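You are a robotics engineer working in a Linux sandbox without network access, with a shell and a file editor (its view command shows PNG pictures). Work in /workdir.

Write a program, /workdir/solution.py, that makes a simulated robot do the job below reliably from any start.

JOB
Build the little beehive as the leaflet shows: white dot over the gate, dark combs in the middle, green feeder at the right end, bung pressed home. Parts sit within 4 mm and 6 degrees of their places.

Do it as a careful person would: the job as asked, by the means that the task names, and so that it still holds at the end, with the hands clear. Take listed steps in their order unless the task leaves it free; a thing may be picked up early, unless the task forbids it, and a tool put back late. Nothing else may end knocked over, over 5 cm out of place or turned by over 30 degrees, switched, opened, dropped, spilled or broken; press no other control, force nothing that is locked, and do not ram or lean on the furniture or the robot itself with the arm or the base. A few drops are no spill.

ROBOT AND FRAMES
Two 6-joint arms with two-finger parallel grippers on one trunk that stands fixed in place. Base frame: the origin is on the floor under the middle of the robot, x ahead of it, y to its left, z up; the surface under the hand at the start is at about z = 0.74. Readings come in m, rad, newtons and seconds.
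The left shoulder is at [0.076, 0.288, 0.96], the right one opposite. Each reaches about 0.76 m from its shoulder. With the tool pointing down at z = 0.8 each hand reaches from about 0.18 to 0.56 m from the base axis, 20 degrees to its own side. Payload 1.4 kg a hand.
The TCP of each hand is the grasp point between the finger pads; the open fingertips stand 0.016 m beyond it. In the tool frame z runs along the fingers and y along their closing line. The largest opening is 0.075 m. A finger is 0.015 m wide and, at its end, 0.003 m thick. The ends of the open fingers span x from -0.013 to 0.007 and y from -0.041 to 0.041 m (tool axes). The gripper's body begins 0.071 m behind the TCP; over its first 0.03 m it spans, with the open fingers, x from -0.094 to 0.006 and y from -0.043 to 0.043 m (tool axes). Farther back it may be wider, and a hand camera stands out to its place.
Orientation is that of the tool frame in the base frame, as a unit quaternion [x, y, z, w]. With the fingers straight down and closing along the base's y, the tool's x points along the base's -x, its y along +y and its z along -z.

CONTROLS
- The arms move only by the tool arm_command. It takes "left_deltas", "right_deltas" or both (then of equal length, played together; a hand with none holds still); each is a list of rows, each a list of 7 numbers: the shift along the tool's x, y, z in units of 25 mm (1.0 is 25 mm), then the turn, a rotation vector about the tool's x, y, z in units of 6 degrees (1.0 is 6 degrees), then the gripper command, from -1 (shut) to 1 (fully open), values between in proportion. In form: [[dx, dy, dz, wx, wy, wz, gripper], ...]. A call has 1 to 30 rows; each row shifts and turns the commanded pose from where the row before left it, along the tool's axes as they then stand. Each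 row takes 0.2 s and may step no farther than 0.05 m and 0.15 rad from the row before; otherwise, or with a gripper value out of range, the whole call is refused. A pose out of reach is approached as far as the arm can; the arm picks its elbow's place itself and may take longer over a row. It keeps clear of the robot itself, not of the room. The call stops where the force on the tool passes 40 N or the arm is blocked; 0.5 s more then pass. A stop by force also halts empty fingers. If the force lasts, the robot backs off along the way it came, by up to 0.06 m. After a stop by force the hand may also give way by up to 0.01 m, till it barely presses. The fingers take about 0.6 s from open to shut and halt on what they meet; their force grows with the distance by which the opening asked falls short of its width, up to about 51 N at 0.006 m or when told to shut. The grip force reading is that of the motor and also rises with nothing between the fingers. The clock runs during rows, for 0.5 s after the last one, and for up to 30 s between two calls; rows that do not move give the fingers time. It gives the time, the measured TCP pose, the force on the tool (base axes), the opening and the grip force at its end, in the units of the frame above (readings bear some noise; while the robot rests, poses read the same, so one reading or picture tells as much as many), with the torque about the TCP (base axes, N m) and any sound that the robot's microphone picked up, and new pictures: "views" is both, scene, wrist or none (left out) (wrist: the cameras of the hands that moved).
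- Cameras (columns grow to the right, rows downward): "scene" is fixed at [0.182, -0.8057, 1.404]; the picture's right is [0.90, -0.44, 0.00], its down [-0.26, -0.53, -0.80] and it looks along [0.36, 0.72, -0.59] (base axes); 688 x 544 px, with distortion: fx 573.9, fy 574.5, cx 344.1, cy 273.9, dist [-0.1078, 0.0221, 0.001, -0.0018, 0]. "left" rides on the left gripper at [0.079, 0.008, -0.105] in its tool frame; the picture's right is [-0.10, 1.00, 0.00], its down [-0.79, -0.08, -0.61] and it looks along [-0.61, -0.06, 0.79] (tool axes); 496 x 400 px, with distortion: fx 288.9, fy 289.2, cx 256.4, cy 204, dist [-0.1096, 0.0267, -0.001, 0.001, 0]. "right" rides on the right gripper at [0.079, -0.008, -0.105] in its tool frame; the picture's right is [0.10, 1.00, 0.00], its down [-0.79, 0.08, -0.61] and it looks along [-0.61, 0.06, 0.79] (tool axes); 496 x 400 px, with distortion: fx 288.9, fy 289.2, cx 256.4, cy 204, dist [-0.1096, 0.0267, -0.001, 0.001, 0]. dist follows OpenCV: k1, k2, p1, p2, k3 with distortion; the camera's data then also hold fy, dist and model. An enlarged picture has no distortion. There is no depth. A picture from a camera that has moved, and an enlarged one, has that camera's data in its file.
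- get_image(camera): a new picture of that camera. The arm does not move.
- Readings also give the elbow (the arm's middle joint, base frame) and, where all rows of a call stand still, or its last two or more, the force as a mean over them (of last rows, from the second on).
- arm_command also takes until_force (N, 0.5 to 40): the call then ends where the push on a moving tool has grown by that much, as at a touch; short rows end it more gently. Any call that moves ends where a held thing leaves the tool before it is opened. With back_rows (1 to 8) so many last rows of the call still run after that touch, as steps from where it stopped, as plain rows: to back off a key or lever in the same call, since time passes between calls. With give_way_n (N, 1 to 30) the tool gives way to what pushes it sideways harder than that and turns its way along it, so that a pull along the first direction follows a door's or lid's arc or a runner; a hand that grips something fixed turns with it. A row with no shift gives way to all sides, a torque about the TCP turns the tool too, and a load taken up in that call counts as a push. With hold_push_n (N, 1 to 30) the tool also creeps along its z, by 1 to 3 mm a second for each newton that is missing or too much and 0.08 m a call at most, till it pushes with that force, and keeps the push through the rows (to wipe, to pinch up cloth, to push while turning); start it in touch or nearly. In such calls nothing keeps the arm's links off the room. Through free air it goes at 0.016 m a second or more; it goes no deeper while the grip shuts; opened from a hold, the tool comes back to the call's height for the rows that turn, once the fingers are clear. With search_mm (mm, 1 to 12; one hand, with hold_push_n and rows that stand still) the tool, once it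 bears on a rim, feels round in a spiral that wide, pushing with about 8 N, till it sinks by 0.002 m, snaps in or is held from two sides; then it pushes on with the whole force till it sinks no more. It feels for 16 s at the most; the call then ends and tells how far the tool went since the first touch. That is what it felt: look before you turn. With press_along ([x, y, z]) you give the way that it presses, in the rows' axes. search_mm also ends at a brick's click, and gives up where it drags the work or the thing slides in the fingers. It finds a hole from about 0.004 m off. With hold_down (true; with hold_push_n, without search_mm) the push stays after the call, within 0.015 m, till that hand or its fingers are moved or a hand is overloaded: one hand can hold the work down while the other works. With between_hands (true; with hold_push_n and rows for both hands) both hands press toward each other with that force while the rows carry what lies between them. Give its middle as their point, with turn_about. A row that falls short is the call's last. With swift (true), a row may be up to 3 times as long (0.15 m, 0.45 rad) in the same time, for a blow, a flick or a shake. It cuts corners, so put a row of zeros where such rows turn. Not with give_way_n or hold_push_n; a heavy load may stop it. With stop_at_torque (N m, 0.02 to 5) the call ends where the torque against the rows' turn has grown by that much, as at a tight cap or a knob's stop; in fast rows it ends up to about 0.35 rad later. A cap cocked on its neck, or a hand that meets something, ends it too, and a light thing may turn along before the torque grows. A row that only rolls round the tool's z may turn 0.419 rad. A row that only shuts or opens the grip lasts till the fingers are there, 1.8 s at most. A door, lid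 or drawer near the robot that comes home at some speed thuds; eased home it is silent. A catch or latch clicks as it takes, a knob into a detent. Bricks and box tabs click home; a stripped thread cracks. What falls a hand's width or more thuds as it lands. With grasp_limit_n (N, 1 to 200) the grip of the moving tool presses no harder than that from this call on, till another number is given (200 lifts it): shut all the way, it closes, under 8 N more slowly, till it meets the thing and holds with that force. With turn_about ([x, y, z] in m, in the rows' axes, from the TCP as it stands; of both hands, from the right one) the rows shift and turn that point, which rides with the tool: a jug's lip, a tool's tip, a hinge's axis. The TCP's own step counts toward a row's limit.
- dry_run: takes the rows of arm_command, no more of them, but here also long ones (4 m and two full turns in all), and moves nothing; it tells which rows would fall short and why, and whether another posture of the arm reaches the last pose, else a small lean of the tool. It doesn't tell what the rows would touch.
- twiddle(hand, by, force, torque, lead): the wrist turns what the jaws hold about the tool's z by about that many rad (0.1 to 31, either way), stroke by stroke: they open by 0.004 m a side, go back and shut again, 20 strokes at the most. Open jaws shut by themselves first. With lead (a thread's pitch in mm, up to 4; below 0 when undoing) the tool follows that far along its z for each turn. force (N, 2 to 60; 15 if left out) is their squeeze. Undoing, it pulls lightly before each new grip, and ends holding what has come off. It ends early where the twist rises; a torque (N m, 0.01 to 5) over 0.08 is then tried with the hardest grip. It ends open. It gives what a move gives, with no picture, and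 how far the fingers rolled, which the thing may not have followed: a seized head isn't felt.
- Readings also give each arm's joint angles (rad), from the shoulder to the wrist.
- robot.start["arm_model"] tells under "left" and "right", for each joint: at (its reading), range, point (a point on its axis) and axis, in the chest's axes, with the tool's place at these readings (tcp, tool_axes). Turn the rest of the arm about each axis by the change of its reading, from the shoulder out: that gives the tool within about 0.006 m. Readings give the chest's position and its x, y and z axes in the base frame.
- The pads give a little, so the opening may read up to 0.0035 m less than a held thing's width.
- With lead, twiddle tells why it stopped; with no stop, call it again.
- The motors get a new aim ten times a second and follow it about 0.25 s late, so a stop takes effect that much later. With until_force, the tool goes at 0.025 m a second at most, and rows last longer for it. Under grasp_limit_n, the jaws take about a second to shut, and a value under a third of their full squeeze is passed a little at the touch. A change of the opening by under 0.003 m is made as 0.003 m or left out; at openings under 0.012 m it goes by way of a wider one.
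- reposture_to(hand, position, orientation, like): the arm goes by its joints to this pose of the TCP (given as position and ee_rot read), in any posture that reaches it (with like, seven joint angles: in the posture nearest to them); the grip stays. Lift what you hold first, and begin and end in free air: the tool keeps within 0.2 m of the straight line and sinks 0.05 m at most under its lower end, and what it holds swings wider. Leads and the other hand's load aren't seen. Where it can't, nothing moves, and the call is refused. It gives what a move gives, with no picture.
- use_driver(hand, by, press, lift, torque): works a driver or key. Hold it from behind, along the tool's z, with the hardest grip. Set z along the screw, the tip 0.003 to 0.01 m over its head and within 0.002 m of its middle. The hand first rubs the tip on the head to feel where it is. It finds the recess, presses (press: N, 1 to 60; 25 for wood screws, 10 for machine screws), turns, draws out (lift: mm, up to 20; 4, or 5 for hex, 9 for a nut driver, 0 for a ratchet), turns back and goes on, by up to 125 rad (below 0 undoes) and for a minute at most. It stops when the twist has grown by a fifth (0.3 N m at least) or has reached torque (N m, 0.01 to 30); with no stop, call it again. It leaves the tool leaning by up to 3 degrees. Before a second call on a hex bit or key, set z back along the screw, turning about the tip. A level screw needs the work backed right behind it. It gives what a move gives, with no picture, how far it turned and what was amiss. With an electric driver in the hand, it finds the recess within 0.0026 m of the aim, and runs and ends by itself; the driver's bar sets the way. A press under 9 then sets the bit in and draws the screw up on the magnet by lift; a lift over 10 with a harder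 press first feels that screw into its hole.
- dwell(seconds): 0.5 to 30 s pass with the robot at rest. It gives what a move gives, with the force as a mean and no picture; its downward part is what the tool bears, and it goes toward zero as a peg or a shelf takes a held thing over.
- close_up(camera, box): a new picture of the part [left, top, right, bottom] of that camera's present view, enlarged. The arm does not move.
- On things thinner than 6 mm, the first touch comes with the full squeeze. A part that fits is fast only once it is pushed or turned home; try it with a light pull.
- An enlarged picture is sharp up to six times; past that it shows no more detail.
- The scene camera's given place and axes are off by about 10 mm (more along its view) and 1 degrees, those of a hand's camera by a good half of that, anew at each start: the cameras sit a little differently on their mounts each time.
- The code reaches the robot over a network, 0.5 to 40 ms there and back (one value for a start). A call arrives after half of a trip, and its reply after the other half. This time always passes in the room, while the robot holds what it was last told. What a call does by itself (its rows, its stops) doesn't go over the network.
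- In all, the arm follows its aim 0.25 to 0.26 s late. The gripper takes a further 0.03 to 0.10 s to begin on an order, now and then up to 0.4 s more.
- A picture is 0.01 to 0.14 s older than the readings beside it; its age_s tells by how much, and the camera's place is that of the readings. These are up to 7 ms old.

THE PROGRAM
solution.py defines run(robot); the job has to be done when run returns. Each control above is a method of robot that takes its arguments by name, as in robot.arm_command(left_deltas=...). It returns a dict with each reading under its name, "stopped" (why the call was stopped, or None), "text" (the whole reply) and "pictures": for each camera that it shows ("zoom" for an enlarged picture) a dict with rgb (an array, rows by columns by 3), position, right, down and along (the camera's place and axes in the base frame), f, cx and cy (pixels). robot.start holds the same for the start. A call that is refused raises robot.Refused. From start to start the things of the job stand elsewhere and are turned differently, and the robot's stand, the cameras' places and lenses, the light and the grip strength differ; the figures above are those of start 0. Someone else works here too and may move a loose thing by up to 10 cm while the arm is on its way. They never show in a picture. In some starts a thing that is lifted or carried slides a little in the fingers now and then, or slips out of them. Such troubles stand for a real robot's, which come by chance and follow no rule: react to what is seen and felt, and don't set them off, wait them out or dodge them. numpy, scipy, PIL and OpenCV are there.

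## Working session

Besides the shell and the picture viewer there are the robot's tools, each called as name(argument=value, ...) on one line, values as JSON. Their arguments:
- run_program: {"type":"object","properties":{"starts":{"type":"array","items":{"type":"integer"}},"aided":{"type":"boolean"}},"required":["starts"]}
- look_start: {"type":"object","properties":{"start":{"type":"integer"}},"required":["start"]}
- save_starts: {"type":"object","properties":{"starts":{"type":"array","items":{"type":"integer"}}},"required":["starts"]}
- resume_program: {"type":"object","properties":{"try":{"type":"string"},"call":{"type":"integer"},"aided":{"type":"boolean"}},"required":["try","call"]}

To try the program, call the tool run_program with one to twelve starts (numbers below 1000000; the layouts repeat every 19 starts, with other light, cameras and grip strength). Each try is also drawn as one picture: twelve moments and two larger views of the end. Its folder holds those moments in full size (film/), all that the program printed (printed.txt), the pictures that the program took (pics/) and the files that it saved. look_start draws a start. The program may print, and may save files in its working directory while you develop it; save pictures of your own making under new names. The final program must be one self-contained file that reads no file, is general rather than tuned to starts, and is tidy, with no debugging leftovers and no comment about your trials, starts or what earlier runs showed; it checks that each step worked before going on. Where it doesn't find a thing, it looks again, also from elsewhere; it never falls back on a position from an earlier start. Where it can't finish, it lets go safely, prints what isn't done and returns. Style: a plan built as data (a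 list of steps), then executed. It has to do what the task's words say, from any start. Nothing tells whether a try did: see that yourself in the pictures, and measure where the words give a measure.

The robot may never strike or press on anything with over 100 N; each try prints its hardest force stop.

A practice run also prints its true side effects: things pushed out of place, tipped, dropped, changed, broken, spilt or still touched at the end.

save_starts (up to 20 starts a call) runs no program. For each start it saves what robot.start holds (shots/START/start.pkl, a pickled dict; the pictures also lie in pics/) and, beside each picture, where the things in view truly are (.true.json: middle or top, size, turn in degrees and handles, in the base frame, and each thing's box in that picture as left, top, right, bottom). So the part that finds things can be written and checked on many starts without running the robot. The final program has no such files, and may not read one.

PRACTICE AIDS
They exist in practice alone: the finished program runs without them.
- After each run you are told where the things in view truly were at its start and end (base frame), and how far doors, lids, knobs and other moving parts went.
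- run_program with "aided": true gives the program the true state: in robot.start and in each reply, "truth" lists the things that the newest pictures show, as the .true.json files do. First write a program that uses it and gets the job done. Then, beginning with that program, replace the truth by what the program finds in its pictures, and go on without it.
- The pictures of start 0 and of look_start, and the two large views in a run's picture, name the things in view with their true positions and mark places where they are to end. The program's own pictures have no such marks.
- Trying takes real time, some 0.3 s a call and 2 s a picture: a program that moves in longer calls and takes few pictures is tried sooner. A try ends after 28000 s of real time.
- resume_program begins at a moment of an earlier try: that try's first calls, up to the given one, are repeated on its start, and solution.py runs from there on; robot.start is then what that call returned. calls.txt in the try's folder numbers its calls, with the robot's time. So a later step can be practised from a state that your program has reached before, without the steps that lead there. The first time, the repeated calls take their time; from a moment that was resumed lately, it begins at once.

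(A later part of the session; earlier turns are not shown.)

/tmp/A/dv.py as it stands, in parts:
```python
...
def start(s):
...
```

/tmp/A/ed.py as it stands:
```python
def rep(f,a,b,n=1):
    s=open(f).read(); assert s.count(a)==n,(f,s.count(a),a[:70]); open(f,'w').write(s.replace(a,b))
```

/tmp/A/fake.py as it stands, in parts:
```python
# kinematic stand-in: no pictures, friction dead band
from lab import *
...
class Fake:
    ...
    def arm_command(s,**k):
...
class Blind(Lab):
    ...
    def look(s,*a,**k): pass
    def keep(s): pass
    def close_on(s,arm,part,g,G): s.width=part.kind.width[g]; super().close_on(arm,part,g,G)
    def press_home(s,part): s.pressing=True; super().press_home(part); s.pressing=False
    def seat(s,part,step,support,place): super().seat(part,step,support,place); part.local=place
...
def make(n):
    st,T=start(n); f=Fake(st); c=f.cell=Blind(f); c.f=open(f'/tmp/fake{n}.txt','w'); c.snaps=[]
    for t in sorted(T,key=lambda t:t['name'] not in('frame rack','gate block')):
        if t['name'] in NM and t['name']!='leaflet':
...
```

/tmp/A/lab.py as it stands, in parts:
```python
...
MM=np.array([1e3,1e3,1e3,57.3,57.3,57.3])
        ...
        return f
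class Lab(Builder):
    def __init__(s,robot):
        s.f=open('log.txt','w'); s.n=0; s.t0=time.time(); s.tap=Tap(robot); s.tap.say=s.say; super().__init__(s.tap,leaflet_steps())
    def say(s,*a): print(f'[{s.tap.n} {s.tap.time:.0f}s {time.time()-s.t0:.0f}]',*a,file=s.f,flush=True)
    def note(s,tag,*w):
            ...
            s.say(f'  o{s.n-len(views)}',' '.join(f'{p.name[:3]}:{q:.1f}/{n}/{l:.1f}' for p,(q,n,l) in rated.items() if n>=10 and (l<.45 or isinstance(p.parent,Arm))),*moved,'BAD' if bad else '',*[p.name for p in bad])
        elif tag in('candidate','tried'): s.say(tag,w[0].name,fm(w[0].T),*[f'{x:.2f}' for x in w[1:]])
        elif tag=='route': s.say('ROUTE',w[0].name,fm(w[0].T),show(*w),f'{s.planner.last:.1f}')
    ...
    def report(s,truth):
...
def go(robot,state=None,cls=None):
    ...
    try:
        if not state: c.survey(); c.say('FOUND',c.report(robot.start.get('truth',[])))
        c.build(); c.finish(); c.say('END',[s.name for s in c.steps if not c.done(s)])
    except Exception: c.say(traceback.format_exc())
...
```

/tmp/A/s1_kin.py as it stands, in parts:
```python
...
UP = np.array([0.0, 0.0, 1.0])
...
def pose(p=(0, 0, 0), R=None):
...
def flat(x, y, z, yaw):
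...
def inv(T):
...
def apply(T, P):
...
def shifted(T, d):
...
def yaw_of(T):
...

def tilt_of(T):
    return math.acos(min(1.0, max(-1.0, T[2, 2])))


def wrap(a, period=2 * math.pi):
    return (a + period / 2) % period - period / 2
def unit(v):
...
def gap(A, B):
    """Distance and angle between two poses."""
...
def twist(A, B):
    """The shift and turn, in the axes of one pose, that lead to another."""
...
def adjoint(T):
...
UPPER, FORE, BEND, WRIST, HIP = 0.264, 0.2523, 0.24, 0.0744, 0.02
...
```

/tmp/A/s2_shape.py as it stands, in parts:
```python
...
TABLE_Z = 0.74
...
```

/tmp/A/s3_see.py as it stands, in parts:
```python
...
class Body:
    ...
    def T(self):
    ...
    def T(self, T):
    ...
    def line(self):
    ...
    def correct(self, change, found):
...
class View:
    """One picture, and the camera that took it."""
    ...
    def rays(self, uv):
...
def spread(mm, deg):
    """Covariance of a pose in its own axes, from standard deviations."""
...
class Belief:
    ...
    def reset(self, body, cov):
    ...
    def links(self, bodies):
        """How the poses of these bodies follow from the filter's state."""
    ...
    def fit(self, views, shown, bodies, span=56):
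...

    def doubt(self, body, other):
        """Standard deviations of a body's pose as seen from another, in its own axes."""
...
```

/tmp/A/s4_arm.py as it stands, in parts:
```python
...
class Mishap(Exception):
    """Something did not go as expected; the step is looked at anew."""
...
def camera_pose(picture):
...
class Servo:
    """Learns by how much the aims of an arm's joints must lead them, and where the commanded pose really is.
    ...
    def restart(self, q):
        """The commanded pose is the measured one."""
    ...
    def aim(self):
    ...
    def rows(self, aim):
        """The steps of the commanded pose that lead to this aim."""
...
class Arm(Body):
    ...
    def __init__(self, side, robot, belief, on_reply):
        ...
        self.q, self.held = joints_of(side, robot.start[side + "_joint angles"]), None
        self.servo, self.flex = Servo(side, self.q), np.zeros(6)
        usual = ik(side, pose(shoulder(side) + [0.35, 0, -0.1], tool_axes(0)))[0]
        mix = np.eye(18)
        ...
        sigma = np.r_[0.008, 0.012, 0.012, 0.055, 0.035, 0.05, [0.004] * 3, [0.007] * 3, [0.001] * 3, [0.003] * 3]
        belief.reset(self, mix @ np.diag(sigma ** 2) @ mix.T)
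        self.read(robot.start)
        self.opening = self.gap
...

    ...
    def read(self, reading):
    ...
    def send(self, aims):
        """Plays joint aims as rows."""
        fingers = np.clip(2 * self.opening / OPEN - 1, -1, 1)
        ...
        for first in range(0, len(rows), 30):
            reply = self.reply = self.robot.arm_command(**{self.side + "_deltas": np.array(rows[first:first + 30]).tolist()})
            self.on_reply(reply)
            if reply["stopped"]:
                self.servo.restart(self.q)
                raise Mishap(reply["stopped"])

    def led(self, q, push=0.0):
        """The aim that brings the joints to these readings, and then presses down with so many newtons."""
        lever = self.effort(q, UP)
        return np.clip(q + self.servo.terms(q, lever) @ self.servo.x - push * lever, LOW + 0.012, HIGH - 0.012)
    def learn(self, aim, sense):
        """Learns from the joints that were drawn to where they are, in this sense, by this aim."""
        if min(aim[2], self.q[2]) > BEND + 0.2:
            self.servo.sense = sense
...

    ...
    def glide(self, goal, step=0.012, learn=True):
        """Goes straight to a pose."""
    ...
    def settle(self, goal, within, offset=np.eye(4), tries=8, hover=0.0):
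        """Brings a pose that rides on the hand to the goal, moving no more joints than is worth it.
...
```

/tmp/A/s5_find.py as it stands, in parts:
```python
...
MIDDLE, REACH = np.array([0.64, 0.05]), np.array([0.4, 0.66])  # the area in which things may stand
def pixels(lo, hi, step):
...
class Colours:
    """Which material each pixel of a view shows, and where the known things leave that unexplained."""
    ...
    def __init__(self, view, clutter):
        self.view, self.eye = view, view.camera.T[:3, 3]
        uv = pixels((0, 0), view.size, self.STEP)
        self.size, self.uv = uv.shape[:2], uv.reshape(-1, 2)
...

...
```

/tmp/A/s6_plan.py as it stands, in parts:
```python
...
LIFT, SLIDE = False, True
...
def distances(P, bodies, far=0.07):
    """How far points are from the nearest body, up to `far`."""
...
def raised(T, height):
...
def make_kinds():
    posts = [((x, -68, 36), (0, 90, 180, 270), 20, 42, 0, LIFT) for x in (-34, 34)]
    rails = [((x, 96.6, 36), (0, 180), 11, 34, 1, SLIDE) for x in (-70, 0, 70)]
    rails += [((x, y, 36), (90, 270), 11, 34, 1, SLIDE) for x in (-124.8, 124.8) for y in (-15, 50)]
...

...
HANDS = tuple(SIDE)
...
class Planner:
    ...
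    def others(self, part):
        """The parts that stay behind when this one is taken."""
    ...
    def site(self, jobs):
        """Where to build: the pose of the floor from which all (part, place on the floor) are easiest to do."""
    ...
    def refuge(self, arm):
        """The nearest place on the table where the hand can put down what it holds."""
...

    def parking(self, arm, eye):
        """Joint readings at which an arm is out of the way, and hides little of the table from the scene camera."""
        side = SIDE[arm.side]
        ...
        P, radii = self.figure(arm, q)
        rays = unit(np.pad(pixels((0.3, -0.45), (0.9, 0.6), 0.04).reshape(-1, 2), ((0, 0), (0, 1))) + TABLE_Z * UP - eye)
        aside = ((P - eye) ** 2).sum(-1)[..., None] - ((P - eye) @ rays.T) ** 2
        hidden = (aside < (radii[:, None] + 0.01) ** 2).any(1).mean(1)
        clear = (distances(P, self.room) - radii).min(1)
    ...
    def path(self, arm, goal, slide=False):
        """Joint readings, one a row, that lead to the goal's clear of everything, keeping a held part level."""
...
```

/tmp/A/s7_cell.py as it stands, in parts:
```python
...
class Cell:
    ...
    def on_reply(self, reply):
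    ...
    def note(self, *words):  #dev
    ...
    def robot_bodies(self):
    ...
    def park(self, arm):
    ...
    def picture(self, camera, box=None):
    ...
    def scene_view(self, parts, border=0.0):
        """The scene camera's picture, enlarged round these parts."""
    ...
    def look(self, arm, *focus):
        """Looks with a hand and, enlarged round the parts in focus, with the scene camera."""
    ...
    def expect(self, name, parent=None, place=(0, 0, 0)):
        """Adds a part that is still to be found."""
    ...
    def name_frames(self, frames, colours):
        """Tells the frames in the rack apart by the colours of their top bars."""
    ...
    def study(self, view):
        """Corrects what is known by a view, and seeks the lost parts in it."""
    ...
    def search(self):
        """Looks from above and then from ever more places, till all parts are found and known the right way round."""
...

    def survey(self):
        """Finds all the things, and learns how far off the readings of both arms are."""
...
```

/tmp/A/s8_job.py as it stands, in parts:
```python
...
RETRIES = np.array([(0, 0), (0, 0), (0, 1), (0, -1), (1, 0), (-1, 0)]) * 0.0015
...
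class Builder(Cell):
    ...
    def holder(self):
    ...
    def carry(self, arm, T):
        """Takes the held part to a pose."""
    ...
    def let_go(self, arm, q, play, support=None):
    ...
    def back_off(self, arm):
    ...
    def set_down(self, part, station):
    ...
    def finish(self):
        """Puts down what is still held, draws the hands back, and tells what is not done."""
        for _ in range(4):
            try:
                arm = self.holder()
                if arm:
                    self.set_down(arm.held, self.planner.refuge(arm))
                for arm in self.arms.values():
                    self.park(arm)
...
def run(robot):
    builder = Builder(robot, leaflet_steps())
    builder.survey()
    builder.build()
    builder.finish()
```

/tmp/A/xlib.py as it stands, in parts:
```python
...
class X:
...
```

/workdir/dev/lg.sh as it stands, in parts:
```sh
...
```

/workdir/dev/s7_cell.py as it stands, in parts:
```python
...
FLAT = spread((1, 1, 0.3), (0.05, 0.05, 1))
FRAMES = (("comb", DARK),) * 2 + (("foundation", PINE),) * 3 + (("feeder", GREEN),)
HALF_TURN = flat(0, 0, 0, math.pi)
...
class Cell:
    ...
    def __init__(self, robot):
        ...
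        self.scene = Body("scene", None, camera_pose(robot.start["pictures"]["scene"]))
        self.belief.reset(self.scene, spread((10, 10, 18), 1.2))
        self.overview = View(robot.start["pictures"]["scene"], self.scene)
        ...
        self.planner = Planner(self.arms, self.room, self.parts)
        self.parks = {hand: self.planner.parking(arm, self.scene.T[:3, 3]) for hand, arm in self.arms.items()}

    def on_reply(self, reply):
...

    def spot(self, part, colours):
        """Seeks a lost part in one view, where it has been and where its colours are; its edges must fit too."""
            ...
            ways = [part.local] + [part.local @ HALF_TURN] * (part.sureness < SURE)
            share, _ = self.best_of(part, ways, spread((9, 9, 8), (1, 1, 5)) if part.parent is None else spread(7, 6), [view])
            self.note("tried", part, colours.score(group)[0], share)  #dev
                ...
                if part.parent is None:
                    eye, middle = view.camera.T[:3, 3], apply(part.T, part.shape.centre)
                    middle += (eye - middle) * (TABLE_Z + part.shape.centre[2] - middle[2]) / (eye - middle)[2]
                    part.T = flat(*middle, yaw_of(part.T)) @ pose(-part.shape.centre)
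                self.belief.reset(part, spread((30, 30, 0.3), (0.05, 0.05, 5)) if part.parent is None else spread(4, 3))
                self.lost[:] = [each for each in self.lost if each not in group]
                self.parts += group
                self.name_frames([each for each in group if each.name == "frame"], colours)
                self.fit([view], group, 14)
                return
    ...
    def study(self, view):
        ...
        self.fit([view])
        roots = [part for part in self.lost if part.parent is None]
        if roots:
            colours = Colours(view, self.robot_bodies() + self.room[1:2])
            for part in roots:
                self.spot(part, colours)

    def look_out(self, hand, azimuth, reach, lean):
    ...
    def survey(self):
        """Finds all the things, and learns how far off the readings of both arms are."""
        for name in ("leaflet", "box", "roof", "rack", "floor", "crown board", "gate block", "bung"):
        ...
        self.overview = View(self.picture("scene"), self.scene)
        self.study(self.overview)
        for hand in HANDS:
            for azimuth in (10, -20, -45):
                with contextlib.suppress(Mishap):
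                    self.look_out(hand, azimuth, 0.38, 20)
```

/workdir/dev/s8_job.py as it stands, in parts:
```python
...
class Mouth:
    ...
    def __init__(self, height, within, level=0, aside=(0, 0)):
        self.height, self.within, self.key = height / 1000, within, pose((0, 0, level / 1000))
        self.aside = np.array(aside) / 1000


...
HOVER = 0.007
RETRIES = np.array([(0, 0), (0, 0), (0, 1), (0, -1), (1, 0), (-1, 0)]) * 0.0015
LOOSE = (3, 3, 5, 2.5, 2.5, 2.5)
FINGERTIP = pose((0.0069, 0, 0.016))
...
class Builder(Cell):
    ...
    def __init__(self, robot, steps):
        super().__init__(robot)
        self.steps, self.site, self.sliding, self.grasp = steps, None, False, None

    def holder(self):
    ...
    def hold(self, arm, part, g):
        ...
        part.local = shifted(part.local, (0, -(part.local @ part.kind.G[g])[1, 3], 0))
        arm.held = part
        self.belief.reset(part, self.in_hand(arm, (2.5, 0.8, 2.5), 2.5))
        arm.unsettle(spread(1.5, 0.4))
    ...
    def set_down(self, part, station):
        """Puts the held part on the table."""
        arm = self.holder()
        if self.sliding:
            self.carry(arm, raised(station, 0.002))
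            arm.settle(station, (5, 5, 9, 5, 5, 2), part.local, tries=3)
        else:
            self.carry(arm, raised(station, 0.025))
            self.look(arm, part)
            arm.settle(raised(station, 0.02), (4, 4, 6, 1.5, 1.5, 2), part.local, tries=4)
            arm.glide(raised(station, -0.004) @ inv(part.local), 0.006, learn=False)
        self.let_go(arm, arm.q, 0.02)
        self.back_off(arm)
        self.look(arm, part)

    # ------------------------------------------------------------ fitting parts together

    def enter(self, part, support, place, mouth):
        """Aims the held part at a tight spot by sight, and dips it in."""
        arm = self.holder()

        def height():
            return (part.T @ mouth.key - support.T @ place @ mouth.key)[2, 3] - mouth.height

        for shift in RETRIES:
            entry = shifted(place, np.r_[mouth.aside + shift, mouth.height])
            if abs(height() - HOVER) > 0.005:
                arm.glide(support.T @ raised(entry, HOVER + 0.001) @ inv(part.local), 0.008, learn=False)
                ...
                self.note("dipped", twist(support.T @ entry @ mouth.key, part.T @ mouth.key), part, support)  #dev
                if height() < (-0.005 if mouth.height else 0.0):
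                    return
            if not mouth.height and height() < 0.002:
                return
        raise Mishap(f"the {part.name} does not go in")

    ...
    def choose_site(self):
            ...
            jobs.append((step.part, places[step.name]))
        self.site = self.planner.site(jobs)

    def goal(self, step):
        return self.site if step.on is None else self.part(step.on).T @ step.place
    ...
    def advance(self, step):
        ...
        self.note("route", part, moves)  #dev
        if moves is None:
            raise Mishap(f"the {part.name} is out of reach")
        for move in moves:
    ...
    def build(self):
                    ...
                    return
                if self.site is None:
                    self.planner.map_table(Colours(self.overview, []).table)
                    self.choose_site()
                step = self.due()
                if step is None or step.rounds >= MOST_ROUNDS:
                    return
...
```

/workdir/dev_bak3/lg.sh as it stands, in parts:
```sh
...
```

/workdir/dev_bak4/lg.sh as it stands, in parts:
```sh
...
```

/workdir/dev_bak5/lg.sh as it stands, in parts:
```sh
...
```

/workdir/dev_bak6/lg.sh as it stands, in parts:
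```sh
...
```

```bash
cd /workdir/dev; ./lg.sh 023_start67 51 110 | cut -c1-140; ./lg.sh 023_start67 410 560 | cut -c1-140
```

```text
[51 171s 269] ROUTE gate (339,192,746,76) l35[0 0]>(582,194,759,110) 0.5
[56 183s 279] at grasp [ 0.6  1.   0.7 -0.  -0.2  0. ]
[68 200s 302] aimed [0.9] [-1.9 -3.6  9.8 -0.4  0.2  0.2] | err [-1.8 -0.5 -1.5] t0
[69 202s 305] dipped [ 0.7  1.7 -3.6  0.9 -0.5  0.2] | err [-0.7  0.6 -2.8] t1
[70 204s 307] dipped [ 0.4  1.8 -4.   1.1 -0.6  0.2] | err [-1.1  0.7 -3.3] t1
[74 208s 313] aimed [0.6] [-1.1 -1.9  5.4 -0.3  0.1  0.2] | err [-1.4  0.2 -1.9] t0
[75 210s 315] dipped [-0.2  1.3 -3.3  0.6 -0.3  0.1] | err [-1.6  0.3 -3.6] t1
[76 211s 316] dipped [-0.   1.3 -3.8  0.7 -0.4  0.2] | err [-1.1  1.2 -3. ] t1
[80 215s 322] aimed [1.] [-0.5 -1.9  6.9 -0.5  0.3 -0. ] | err [-0.4 -0.4 -1.4] t0
[81 217s 324] dipped [ 0.8  0.6 -2.8  0.3 -0.1  0. ] | err [-0.9  0.4 -3.1] t1
[82 218s 326] dipped [ 0.8  0.8 -3.5  0.3 -0.1  0. ] | err [-0.9  0.5 -3.8] t1
[88 226s 335] aimed [0.9] [-0.4 -0.5  4.7 -0.4  0.  -0.1] | err [-1.1 -0.8 -1.6] t1
[89 228s 337] dipped [ 0.5  2.2 -3.   0.4 -0.3 -0.1] | err [-0.6  0.8 -2.3] t1
[90 229s 338] dipped [ 0.5  2.2 -3.4  0.4 -0.4 -0.2] | err [-0.6  0.8 -2.6] t1
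[96 237s 348] aimed [0.9] [-0.6 -1.5  7.5 -0.8 -0.4 -0.1] | err [-0.8  0.2 -1.7] t1
[97 238s 350] dipped [ 0.6  2.1 -3.2  0.3 -0.8 -0.1] | err [-1.8  1.  -2.5] t1
[98 240s 351] dipped [ 0.5  2.1 -3.7  0.5 -0.9 -0.1] | err [-1.8  0.9 -2.9] t2
[102 244s 358] aimed [0.5] [-1.3 -2.2  6.7 -0.1  0.4 -0.2] | err [-0.8  0.2 -1.6] t0
[103 246s 359] dipped [-0.2  1.5 -6.4  1.  -0.2 -0.2] | err [-0.9  0.7 -2.6] t1
[110 254s 369] left [-0.1  0.2 -1.1 -0.2 -0.1  0.3] | err [-0.4 -0.8 -1.9] t0
[110 254s 369] ROUTE box (602,487,740,-88) l35[  0 -66]>(502,165,758,110) 1.2
[414 835s 1070] left [0.3 0.5 0.5 0.4 0.  0. ] | err [0.6 1.3 0. ] t0
[418 844s 1077] over 0.8576760482691423 [-1.8 -1.6 -9.6  0.2  0.7  0.1]
[419 846s 1078] touch [-1.2 -2.2 -2.1  0.  -0.2  0. ] | err [ 0.4  1.1 -0.4] t0
[420 848s 1081] REPLY {'heard': 'snap'}
[420 848s 1081] push [-0.7 -1.5 -0.9  0.1 -0.4  0.2] | err [0.1 0.1 0.6] t0
[424 852s 1087] ROUTE roof (591,-153,739,81) l70[32  0]~28>(503,163,855,110) 8.9
[434 875s 1103] at grasp [ 0.9 -0.8 -0.5 -1.  -0.1 -0.7]
[451 905s 1141] aimed [0.8] [-1.1 -2.4  8.  -1.1  0.4 -0.5] | err [-0.9  0.1  1.9] t1
[453 905s 1143] aimed [0.8] [-0.5 -2.6  8.6 -1.1  0.3 -0.5] | err [-0.3 -0.1  2.6] t1
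[454 908s 1146] dipped [  0.4   0.7 -11.    1.2  -0.4  -0.6] | err [0.6 0.1 1.9] t1
[458 912s 1152] aimed [1.] [-0.3 -0.8  4.1  0.3  0.3 -0.4] | err [0.8 0.3 3.1] t0
[460 912s 1155] aimed [0.8] [ 0.1 -0.7  4.5  0.3  0.3 -0.5] | err [1.1 0.3 3.4] t0
[461 914s 1157] dipped [-1.1 -0.5  2.1  0.4  0.6 -0.8] | err [1.1 0.1 2. ] t0
[462 915s 1159] dipped [-1.6 -0.2  2.   0.7  1.2 -0.9] | err [1.1 0.2 2. ] t0
[470 926s 1175] aimed [0.9] [ 0.3 -1.4  6.5 -0.1 -0.1 -0.5] | err [0.1 0.2 3.4] t1
[471 928s 1178] dipped [-2.2 -0.2  3.2  0.3  0.7 -1. ] | err [0.  0.5 3.2] t0
[472 929s 1180] dipped [-2.7 -0.   2.4  0.5  1.  -1.2] | err [-0.1  0.4  2.4] t0
[475 932s 1186] aimed [0.8] [ 0.1 -1.2  5.7  0.1  0.3 -0.5] | err [ 0.5 -0.5  4.7] t1
[476 934s 1188] dipped [-2.2 -1.1  2.9  0.3  0.9 -0.9] | err [-0.1  0.1  2.8] t0
[477 935s 1191] dipped [-2.5 -1.3  2.6  0.5  1.2 -0.9] | err [-0.1 -0.2  2.6] t0
[480 937s 1196] aimed [0.9] [-0.2 -0.9  6.4 -0.4  0.4 -0.7] | err [-0.  -0.6  4.3] t1
[481 939s 1199] dipped [-1.7  0.6  3.3  0.2  0.8 -0.9] | err [ 0.7 -0.2  3.2] t0
[482 941s 1201] dipped [-2.7  0.6  3.2  0.4  1.6 -1.1] | err [ 0.3 -0.3  3.1] t0
[486 945s 1208] aimed [0.9] [ 0.2 -1.9  7.3 -0.1  0.2 -0.3] | err [ 0.5 -0.9  5.3] t1
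[487 947s 1211] dipped [-2.6 -1.5  3.6  0.2  0.9 -1. ] | err [ 1.5 -0.7  3.5] t0
[488 948s 1213] dipped [-3.  -1.3  3.   0.4  1.3 -1.2] | err [ 1.  -1.7  3. ] t0
[491 950s 1218] aimed [1.] [-0.7 -2.2  8.8 -0.3 -0.1 -0.7] | err [-0.5 -1.1  5.7] t1
[494 953s 1222] aimed [0.7] [-0.1 -1.7  7.  -0.2 -0.1 -0.5] | err [ 1. -1.  4.] t1
[495 955s 1225] dipped [-0.4 -1.7  4.3  0.3  0.3 -0.5] | err [ 0.5 -0.1  3.2] t1
[496 956s 1227] dipped [-0.9 -2.1  2.8  0.6  1.  -0.8] | err [ 0.5 -0.7  2.7] t0
[496 956s 1227] MISHAP the roof does not go in
[498 961s 1233] ROUTE roof (501,161,943,109) >(503,162,855,110) 1.6
[508 977s 1254] aimed [0.7] [-0.7 -2.4  8.1 -0.8  0.5  0. ] | err [ 1.7 -1.   3.1] t1
[510 977s 1257] aimed [0.5] [-1.  -1.8  8.4 -0.8  0.4  0. ] | err [ 1.2 -0.4  3.3] t1
[511 980s 1259] dipped [-0.4  0.5 -6.   0.9 -0.1  0. ] | err [ 1.1 -0.5  1.9] t1
[515 984s 1265] aimed [0.8] [-0.4 -2.2  8.1 -0.9  0.1 -0.6] | err [ 1.6 -0.8  3. ] t1
[516 986s 1268] dipped [-1.6 -0.7  2.1  0.1  0.6 -0.8] | err [ 0.7 -0.1  2. ] t0
[517 988s 1270] dipped [-3.6 -0.1  1.9  0.6  1.4 -1.3] | err [-0.7  0.2  1.8] t0
[522 992s 1277] left [-1.5 -1.6  1.2 -0.1  0.2 -1. ] | err [ 0.5 -0.9  1.2] t0
[522 992s 1277] ROUTE roof (505,161,857,108) l35[0 0]>(503,162,856,109) 0.8
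[527 1001s 1284] at grasp [ 0.  -1.1 -0.2  0.3  0.3 -0.1]
[537 1013s 1301] aimed [0.8] [-0.4 -0.1  4.6 -0.   0.1 -0.1] | err [-0.1 -0.2 -0.4] t0
[538 1016s 1303] dipped [ 1.2  1.7 -4.1  0.9 -0.5  0. ] | err [ 0.7 -0.1 -1.2] t1
[539 1017s 1305] dipped [  1.    1.  -13.9   1.5  -0.9  -0.4] | err [ 0.4 -0.3 -1. ] t2
[543 1021s 1311] aimed [0.9] [-0.5 -1.5  4.3  0.3 -0.1 -0.2] | err [0.3 0.1 0.3] t0
[545 1021s 1313] aimed [1.] [-1.  -1.2  4.   0.2  0.1 -0.3] | err [-0.2  0.4 -0.1] t0
[546 1024s 1315] dipped [-0.6 -0.6 -0.6  0.6 -0.1 -0.3] | err [-0.3 -0.3 -1.6] t1
[551 1028s 1320] left [ 0.8 -0.5 -0.3 -0.3 -0.2 -0.4] | err [ 0.1 -0.4 -0.4] t0
[554 1043s 1329] END []
[554 1043s 1329] robot calls took 1148
```

```bash
cd /workdir/dev; export OMP_NUM_THREADS=1 OPENBLAS_NUM_THREADS=1; python3 - <<'E'
from ed import rep
# belief
s=open('s3_see.py').read()
a=s.index("    def doubt(self, body, other):")
s=s[:a]+'''    def sway(self, camera, T):
        """How a pose that rides on a camera follows from the filter's state."""
        return np.hstack([adjoint(inv(T) @ body.T) for body in camera.line()]) @ self.links(camera.line())

    def lean(self, J, miss, cov):
        """Goes part of the way to explain a miss, but is no surer for it."""
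        change = self.P @ J.T @ np.linalg.solve(J @ self.P @ J.T + cov, miss)
        for body, s in self.slots.items():
            body.correct(change[s], None)
'''
open('s3_see.py','w').write(s)
rep('s1_kin.py','''def tilt_of(T):
    return math.acos(min(1.0, max(-1.0, T[2, 2])))


''','')
# arm
rep('s4_arm.py','''        belief.reset(self, mix @ np.diag(sigma ** 2) @ mix.T)
''','''        self.unknown = mix @ np.diag(sigma ** 2) @ mix.T
        belief.reset(self, self.unknown)
''')
rep('s4_arm.py','''        self.servo, self.flex = Servo(side, self.q), np.zeros(6)
''','''        self.servo, self.flex, self.sagged = Servo(side, self.q), np.zeros(6), False
''')
rep('s4_arm.py','''        """Plays joint aims as rows."""''','''        """Plays joint aims as rows. An arm that sags far under its load counts as blocked at the very end; that is no mishap."""''')
rep('s4_arm.py','''            reply = self.reply = self.robot.arm_command(**{self.side + "_deltas": np.array(rows[first:first + 30]).tolist()})
            self.on_reply(reply)
            if reply["stopped"]:
                self.servo.restart(self.q)
                raise Mishap(reply["stopped"])
''','''            reply = self.robot.arm_command(**{self.side + "_deltas": np.array(rows[first:first + 30]).tolist()})
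            self.on_reply(reply)
            stop = reply["stopped"] or ""
            self.sagged = f"row {len(rows) - first} " in stop and "blocked;" in stop
            if stop:
                self.servo.restart(self.q)
                if not self.sagged:
                    raise Mishap(stop)
''')
rep('s4_arm.py','''        if min(aim[2], self.q[2]) > BEND + 0.2:''','''        if min(aim[2], self.q[2]) > BEND + 0.2 and not self.sagged:''')
# plan
rep('s6_plan.py','''    posts = [((x, -68, 36), (0, 90, 180, 270), 20, 42, 0, LIFT) for x in (-34, 34)]
''','''    posts = [((x, -68, 36), (0, 90, 180, 270), 20, 42, cost, way) for x in (-34, 34) for cost, way in ((8, LIFT), (0, SLIDE))]
''')
rep('s6_plan.py','''    def parking(self, arm, eye):
        """Joint readings at which an arm is out of the way, and hides little of the table from the scene camera."""''','''    def parking(self, arm, eye, watched):
        """Joint readings at which an arm is out of the way, and hides few of these points from the scene camera."""''')
rep('s6_plan.py','''        rays = unit(np.pad(pixels((0.3, -0.45), (0.9, 0.6), 0.04).reshape(-1, 2), ((0, 0), (0, 1))) + TABLE_Z * UP - eye)
        aside = ((P - eye) ** 2).sum(-1)[..., None] - ((P - eye) @ rays.T) ** 2
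''','''        aside = ((P - eye) ** 2).sum(-1)[..., None] - ((P - eye) @ unit(watched - eye).T) ** 2
''')
# cell
rep('s7_cell.py','''FRAMES = (''','''SCENE = spread((10, 10, 18), 1.2)
GLIMPSED = spread((9, 9, 6), (1, 1, 5))
TABLE_TOP = np.pad(pixels((0.3, -0.45), (0.9, 0.6), 0.05).reshape(-1, 2), ((0, 0), (0, 1))) + TABLE_Z * UP
FRAMES = (''')
rep('s7_cell.py','''        self.belief.reset(self.scene, spread((10, 10, 18), 1.2))''','''        self.belief.reset(self.scene, SCENE)''')
rep('s7_cell.py','''        self.parks = {hand: self.planner.parking(arm, self.scene.T[:3, 3]) for hand, arm in self.arms.items()}
''','''        self.watch(TABLE_TOP)

    def watch(self, points):
        """Has idle arms wait where they leave these points in sight."""
        self.parks = {hand: self.planner.parking(arm, self.scene.T[:3, 3], points) for hand, arm in self.arms.items()}
''')
rep('s7_cell.py','''    def spot(self, part, colours):''','''    def glimpsed(self, part, camera):
        """The doubt about a part that stands on a line of sight, at a height that is as unsure as the camera is."""
        ray = apply(inv(part.T), camera.T[:3, 3]) - part.shape.centre
        along = np.diag([0.0, 0, 0, 1, 1, 0])
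        along[:3, 2] = ray / ray[2]
        J = along @ self.belief.sway(camera, part.T)
        return GLIMPSED + J @ self.belief.P @ J.T

    def plant(self, part, camera):
        """Stands a part on the table; where it seemed to hover or lean, the camera is mostly to blame."""
        seen, level = inv(camera.T) @ part.T, flat(*part.T[:2, 3], TABLE_Z, yaw_of(part.T))
        self.belief.lean(self.belief.sway(camera, part.T)[2:5], twist(part.T, level)[2:5], GLIMPSED[2:5, 2:5])
        eye, middle = camera.T[:3, 3], apply(camera.T @ seen, part.shape.centre)
        middle += (eye - middle) * (TABLE_Z + part.shape.centre[2] - middle[2]) / (eye - middle)[2]
        part.T = flat(*middle, yaw_of(camera.T @ seen)) @ pose(-part.shape.centre)

    def spot(self, part, colours):''')
rep('s7_cell.py','''spread((9, 9, 8), (1, 1, 5)) if part.parent is None else spread(7, 6), [view])''','''spread(7, 6) if part.parent else self.glimpsed(part, view.camera), [view])''')
rep('s7_cell.py','''                    eye, middle = view.camera.T[:3, 3], apply(part.T, part.shape.centre)
                    middle += (eye - middle) * (TABLE_Z + part.shape.centre[2] - middle[2]) / (eye - middle)[2]
                    part.T = flat(*middle, yaw_of(part.T)) @ pose(-part.shape.centre)
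                self.belief.reset(part, spread((30, 30, 0.3), (0.05, 0.05, 5)) if part.parent is None else spread(4, 3))
''','''                    self.plant(part, view.camera)
                self.belief.reset(part, spread(4, 3) if part.parent else spread((100, 100, 0.3), (0.05, 0.05, 10)))
''')
rep('s7_cell.py','''                self.name_frames([each for each in group if each.name == "frame"], colours)
''','''                self.name_frames([each for each in group if each.name == "frame"], colours)
''')
rep('s7_cell.py','''        roots = [part for part in self.lost if part.parent is None]
        if roots:
            colours = Colours(view, self.robot_bodies() + self.room[1:2])
            for part in roots:
                self.spot(part, colours)
''','''        colours = None
        for part in [part for part in self.lost if part.parent is None]:
            if colours is None or gap(colours.stance, view.camera.T)[1] > 0.005:
                colours = Colours(view, self.robot_bodies() + self.room[1:2])
            self.spot(part, colours)
''')
rep('s5_find.py','''        self.view, self.eye = view, view.camera.T[:3, 3]
''','''        self.view, self.stance, self.eye = view, view.camera.T, view.camera.T[:3, 3]
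''')
rep('s7_cell.py','''        """Finds all the things, and learns how far off the readings of both arms are."""''','''        """Finds all the things."""''')
rep('s7_cell.py','''        self.study(self.overview)
        for hand in HANDS:
            for azimuth in (10, -20, -45):
''','''        self.study(self.overview)
        self.search()

    def calibrate(self):
        """Learns how far off the cameras and arms are, doubting anew what was learnt while few things were known."""
        self.doubt(self.scene, SCENE)
        for part in self.parts:
            self.doubt(part, spread((8, 8, 0.1), (0, 0, 2)) * (0.01 if part.parent else 1.0))
        for arm in self.arms.values():
            self.belief.reset(arm, arm.unknown)
            self.park(arm)
        self.overview = View(self.picture("scene"), self.scene)
        self.fit([self.overview, self.scene_view([part for part in self.parts if part.name != "leaflet"])], span=14)
        for hand in HANDS:
            for azimuth in (10, -20, -45):
''')
# job
rep('s8_job.py','''RETRIES = np.array([(0, 0), (0, 0), (0, 1), (0, -1), (1, 0), (-1, 0)]) * 0.0015
''','')
rep('s8_job.py','''        self.aside = np.array(aside) / 1000
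''','''        tight, wide = 1.5 * np.eye(2)[np.argsort(within)]
        self.aims = (np.array([0 * tight, 0 * tight, tight, -tight, wide, -wide]) + aside) / 1000
''')
rep('s8_job.py','''        for shift in RETRIES:
            entry = shifted(place, np.r_[mouth.aside + shift, mouth.height])
''','''        for aim in mouth.aims:
            entry = shifted(place, np.r_[aim, mouth.height])
''')
rep('s8_job.py','''                if height() < (-0.005 if mouth.height else 0.0):
                    return
            if not mouth.height and height() < 0.002:
                return
''','''                if height() < -0.005 if mouth.height else 0.003 - depth < height() < 0.006:
                    return
''')
rep('s8_job.py','''        arm = self.holder()
        if self.sliding:
            self.carry(arm, raised(station, 0.002))
            arm.settle(station, (5, 5, 9, 5, 5, 2), part.local, tries=3)
        else:
            self.carry(arm, raised(station, 0.025))
            self.look(arm, part)
            arm.settle(raised(station, 0.02), (4, 4, 6, 1.5, 1.5, 2), part.local, tries=4)
            arm.glide(raised(station, -0.004) @ inv(part.local), 0.006, learn=False)
        self.let_go(arm, arm.q, 0.02)
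        self.back_off(arm)
        self.look(arm, part)
''','''        arm = self.holder()
        self.carry(arm, raised(station, 0.002 if self.sliding else 0.025))
        self.look(arm, part)
        if self.sliding:
            arm.settle(station, (4, 4, 9, 5, 5, 1.5), part.local, tries=3)
        else:
            arm.settle(raised(station, 0.02), (4, 4, 6, 1.5, 1.5, 2), part.local, tries=4)
        self.leave(arm, station)

    def leave(self, arm, station):
        """Lowers the held part to a place just beneath it, and lets go."""
        part = arm.held
        if not self.sliding:
            arm.glide(raised(station, -0.004) @ inv(part.local), 0.006, learn=False)
        self.let_go(arm, arm.q, 0.02)
        self.back_off(arm)
        self.look(arm, part)

    def lay_down(self, arm):
        """Puts down a part that cannot be carried on; one that hangs askew swings level as it lands."""
        arm.held.local = self.taken
        station = self.planner.refuge(arm)
        self.carry(arm, raised(station, 0.025))
        self.leave(arm, station)
''')
rep('s8_job.py','''        self.steps, self.site, self.sliding, self.grasp = steps, None, False, None
''','''        self.steps, self.site, self.sliding, self.grasp, self.taken = steps, None, False, None, None
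''')
rep('s8_job.py','''        arm.held = part
        self.belief''','''        arm.held, self.taken = part, inv(part.kind.G[g])
        self.belief''')
rep('s8_job.py','''        if moves is None:
            raise''','''        if moves is None and self.holder():
            return self.lay_down(self.holder())
        if moves is None:
            raise''')
rep('s8_job.py','''        self.site = self.planner.site(jobs)
''','''        self.site = self.planner.site(jobs)
        self.watch(np.r_[TABLE_TOP, apply(self.site @ places["roof"], self.kinds["box"].skin - 0.03 * UP)])
''')
rep('s8_job.py','''                if self.site is None:
                    self.planner.map_table''','''                if self.site is None:
                    self.lost.clear()
                    self.calibrate()
                    self.note("calibrated")  #dev
                    self.planner.map_table''')
E
grep -n "skin" s6_plan.py | head -3; python3 -c "
from s8_job import *
k=make_kinds(); print(len(k['box'].skin),len(TABLE_TOP),len(k['floor'].G))"
```

```text
71:        self.skin = P[((P == shape.lo) | (P == shape.hi)).any(1)]
239:        return T[distances(carried(T, part.kind.skin), self.others(part) + self.room).min(1) > 0.04]
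358:            P, radii = np.r_[P, apply(arm.held.T, arm.held.kind.skin)], np.r_[radii, np.zeros(len(arm.held.kind.skin))]
372 273 168
```

```bash
cd /workdir/dev; export OMP_NUM_THREADS=1 OPENBLAS_NUM_THREADS=1; python3 - <<'E'
from ed import rep
rep('s8_job.py','''apply(self.site @ places["roof"], self.kinds["box"].skin - 0.03 * UP)''','''apply(self.site, self.kinds["box"].skin * (1, 1, 1.8))''')
rep('s7_cell.py','''        colours = None
        for part in [part for part in self.lost if part.parent is None]:
            if colours is None or gap(colours.stance, view.camera.T)[1] > 0.005:
                colours = Colours(view, self.robot_bodies() + self.room[1:2])
            self.spot(part, colours)
''','''        colours, tried = None, []
        while roots := [part for part in self.lost if part.parent is None and part not in tried]:
            if colours is None or gap(colours.stance, view.camera.T)[1] > 0.008:
                colours, tried = Colours(view, self.robot_bodies() + self.room[1:2]), []
            tried.append(roots[0])
            self.spot(roots[0], colours)
''')
s=open('s7_cell.py').read()
a=s.index("    def survey(self):"); b=s.index("    def calibrate(self):")
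open('s7_cell.py','w').write(s[:a]+s[b:])
rep('s7_cell.py','''        self.watch(TABLE_TOP)
''','''        self.watch(TABLE_TOP)
        for name in ("box", "roof", "leaflet", "rack", "floor", "crown board", "gate block", "bung"):
            self.expect(name, place=(*MIDDLE, TABLE_Z))
        for x in RACK_SLOTS:
            self.expect("frame", self.part("rack"), (x / 1000, 0, 0.009))
        self.expect("gate", self.part("gate block"), (0, 0, 0.006))
''')
rep('s8_job.py','''    builder.survey()
''','')
rep('s8_job.py','''        for _ in range(4):
            try:
                arm = self.holder()
                if arm:
                    self.set_down(arm.held, self.planner.refuge(arm))
''','''        for attempt in range(5):
            try:
                arm = self.holder()
                if arm and attempt < 2:
                    self.lay_down(arm)
                elif arm:
                    self.leave(arm, self.planner.landing(arm.held))
''')
rep('s6_plan.py','''    def parking(self''','''    def landing(self, part):
        """Where a part would first touch something if it were lowered straight down."""
        drops = np.arange(0, 0.4, 0.003)
        clear = distances(apply(part.T, part.kind.skin) - drops[:, None, None] * UP, self.others(part) + self.room)
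        return raised(part.T, -drops[(clear.min(1) < 0).argmax()])

    def parking(self''')
rep('lab.py','''        if not state: c.survey(); c.say('FOUND',c.report(robot.start.get('truth',[])))
''','')
rep('lab.py','''        elif tag in('candidate\'''','''        elif tag=='calibrated':
            s.say('FOUND',s.report(s.tap.start.get('truth',[])),'scene',twist(camera_pose(s.tap.start['pictures']['scene']),s.scene.T)*MM)
            if s.short: raise SystemError
        elif tag in('candidate\'''')
rep('lab.py','''class Lab(Builder):
''','''class Lab(Builder):
    short=False
''')
rep('fake.py','''c.snaps=[]
''','''c.snaps=[]; c.lost.clear()
''')
rep('fake.py','''    def keep(s): pass
''','''    def keep(s): pass
    def calibrate(s): pass
''')
E
(python3 fake.py "[8]" & python3 fake.py "[2]"; wait); grep -h "ROUTE\|MISHAP" /tmp/fake8.txt | head -8 | cut -c1-150
cat > /workdir/solution.py <<'E'
import sys; sys.path.insert(0,'/workdir/dev')
from lab import *
def run(robot):
    Lab.short=True
    go(robot)
E
```

```text
Not done: crown board, bung, roof
8 ok ['crown board', 'bung', 'roof'] 440 85
Not done: crown board, bung, roof
2 ok ['crown board', 'bung', 'roof'] 438 87
[0 0s 20] ROUTE floor (664,54,740,-88) l35s[-34 -68]>(661,79,740,-68)l35s[-34 -68]>(619,-20,740,-47) 10.3
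[11 21s 21] ROUTE floor (661,79,740,-68) l35[-34 -68]>(619,-20,740,-47) 8.7
[20 41s 23] ROUTE gate (480,104,746,-88) l45[0 0]>(576,-71,758,-47) 1.0
[34 67s 23] ROUTE box (737,383,740,59) l62[-34  66]>(638,-12,758,-47) 2.4
[48 98s 25] ROUTE comb (524,-230,749,-93) r54[  0 -14]>(627,0,769,-47) 1.6
[69 148s 27] ROUTE comb (516,-394,749,-93) r62[0 0]>(650,-25,769,-47) 1.7
[86 185s 29] ROUTE foundation (526,-189,749,-93) r54[0 0]>(580,50,769,-47) 1.3
[103 217s 31] ROUTE foundation (520,-312,749,-93) r54[  0 -14]>(603,25,769,-47) 1.4
```

```bash
cd /workdir/dev; grep -n "crown" -A14 /tmp/fake8.txt | head -24 | cut -c1-150
```

```text
84:[157 325s 36] ROUTE crown board (528,340,740,-90) l54[8 0]>(638,-12,868,133) 3.3
85-[163 350s 37] at grasp [-0.3  0.6 -0.1  0.2  0.  -0. ]
86-[164 351s 37] gap 0.052
87-[168 365s 40] aimed [0.7] [-0.4 -0.7  8.2 -0.1  0.1  0.1] | err 
88-[169 366s 40] dipped [ 1.8  0.2 -8.3  0.5 -1.3  0.1] | err 
89-[170 367s 40] dipped [  3.2   0.8 -17.3   0.8  -2.    0.1] | err 
90-[172 370s 40] aimed [0.6] [-1.3 -0.7  7.1 -0.1  0.3  0. ] | err 
91-[173 371s 40] dipped [ 0.7  0.2 -8.   0.4 -1.   0. ] | err 
92-[174 372s 40] dipped [  2.1   0.7 -17.1   0.7  -1.7   0. ] | err 
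93-[176 375s 40] aimed [0.3] [-1.  -0.5  6.9  0.   0.3 -0.1] | err 
94-[177 376s 40] dipped [ 1.   0.3 -8.1  0.6 -1.  -0.1] | err 
95-[178 376s 40] dipped [  2.3   0.8 -17.2   0.9  -1.7  -0.1] | err 
96-[180 379s 40] aimed [0.4] [-1.1 -0.2  6.8 -0.3  0.1 -0.2] | err 
97-[181 380s 40] dipped [ 0.9  0.7 -8.1  0.2 -1.1 -0.2] | err 
98-[182 381s 40] dipped [  2.3   1.2 -17.2   0.5  -1.9  -0.2] | err 
--
105:[190 390s 40] MISHAP the crown board does not go in
106:[191 392s 40] ROUTE crown board (635,-12,896,133) >(638,-12,868,133) 1.1
107-[194 396s 42] aimed [0.4] [-1.  -0.7  8.1 -0.1  0.3  0. ] | err 
108-[195 397s 42] dipped [ 1.2  0.2 -8.7  0.4 -1.1  0. ] | err 
109-[196 398s 42] dipped [  2.6   0.8 -17.7   0.8  -1.9   0. ] | err 
110-[198 401s 42] aimed [0.4] [-0.8 -0.6  6.4 -0.1  0.1  0. ] | err 
111-[199 402s 42] dipped [ 1.2  0.2 -8.3  0.4 -1.1  0. ] | err 
112-[200 402s 42] dipped [  2.6   0.8 -17.4   0.7  -1.9   0. ] | err 
```

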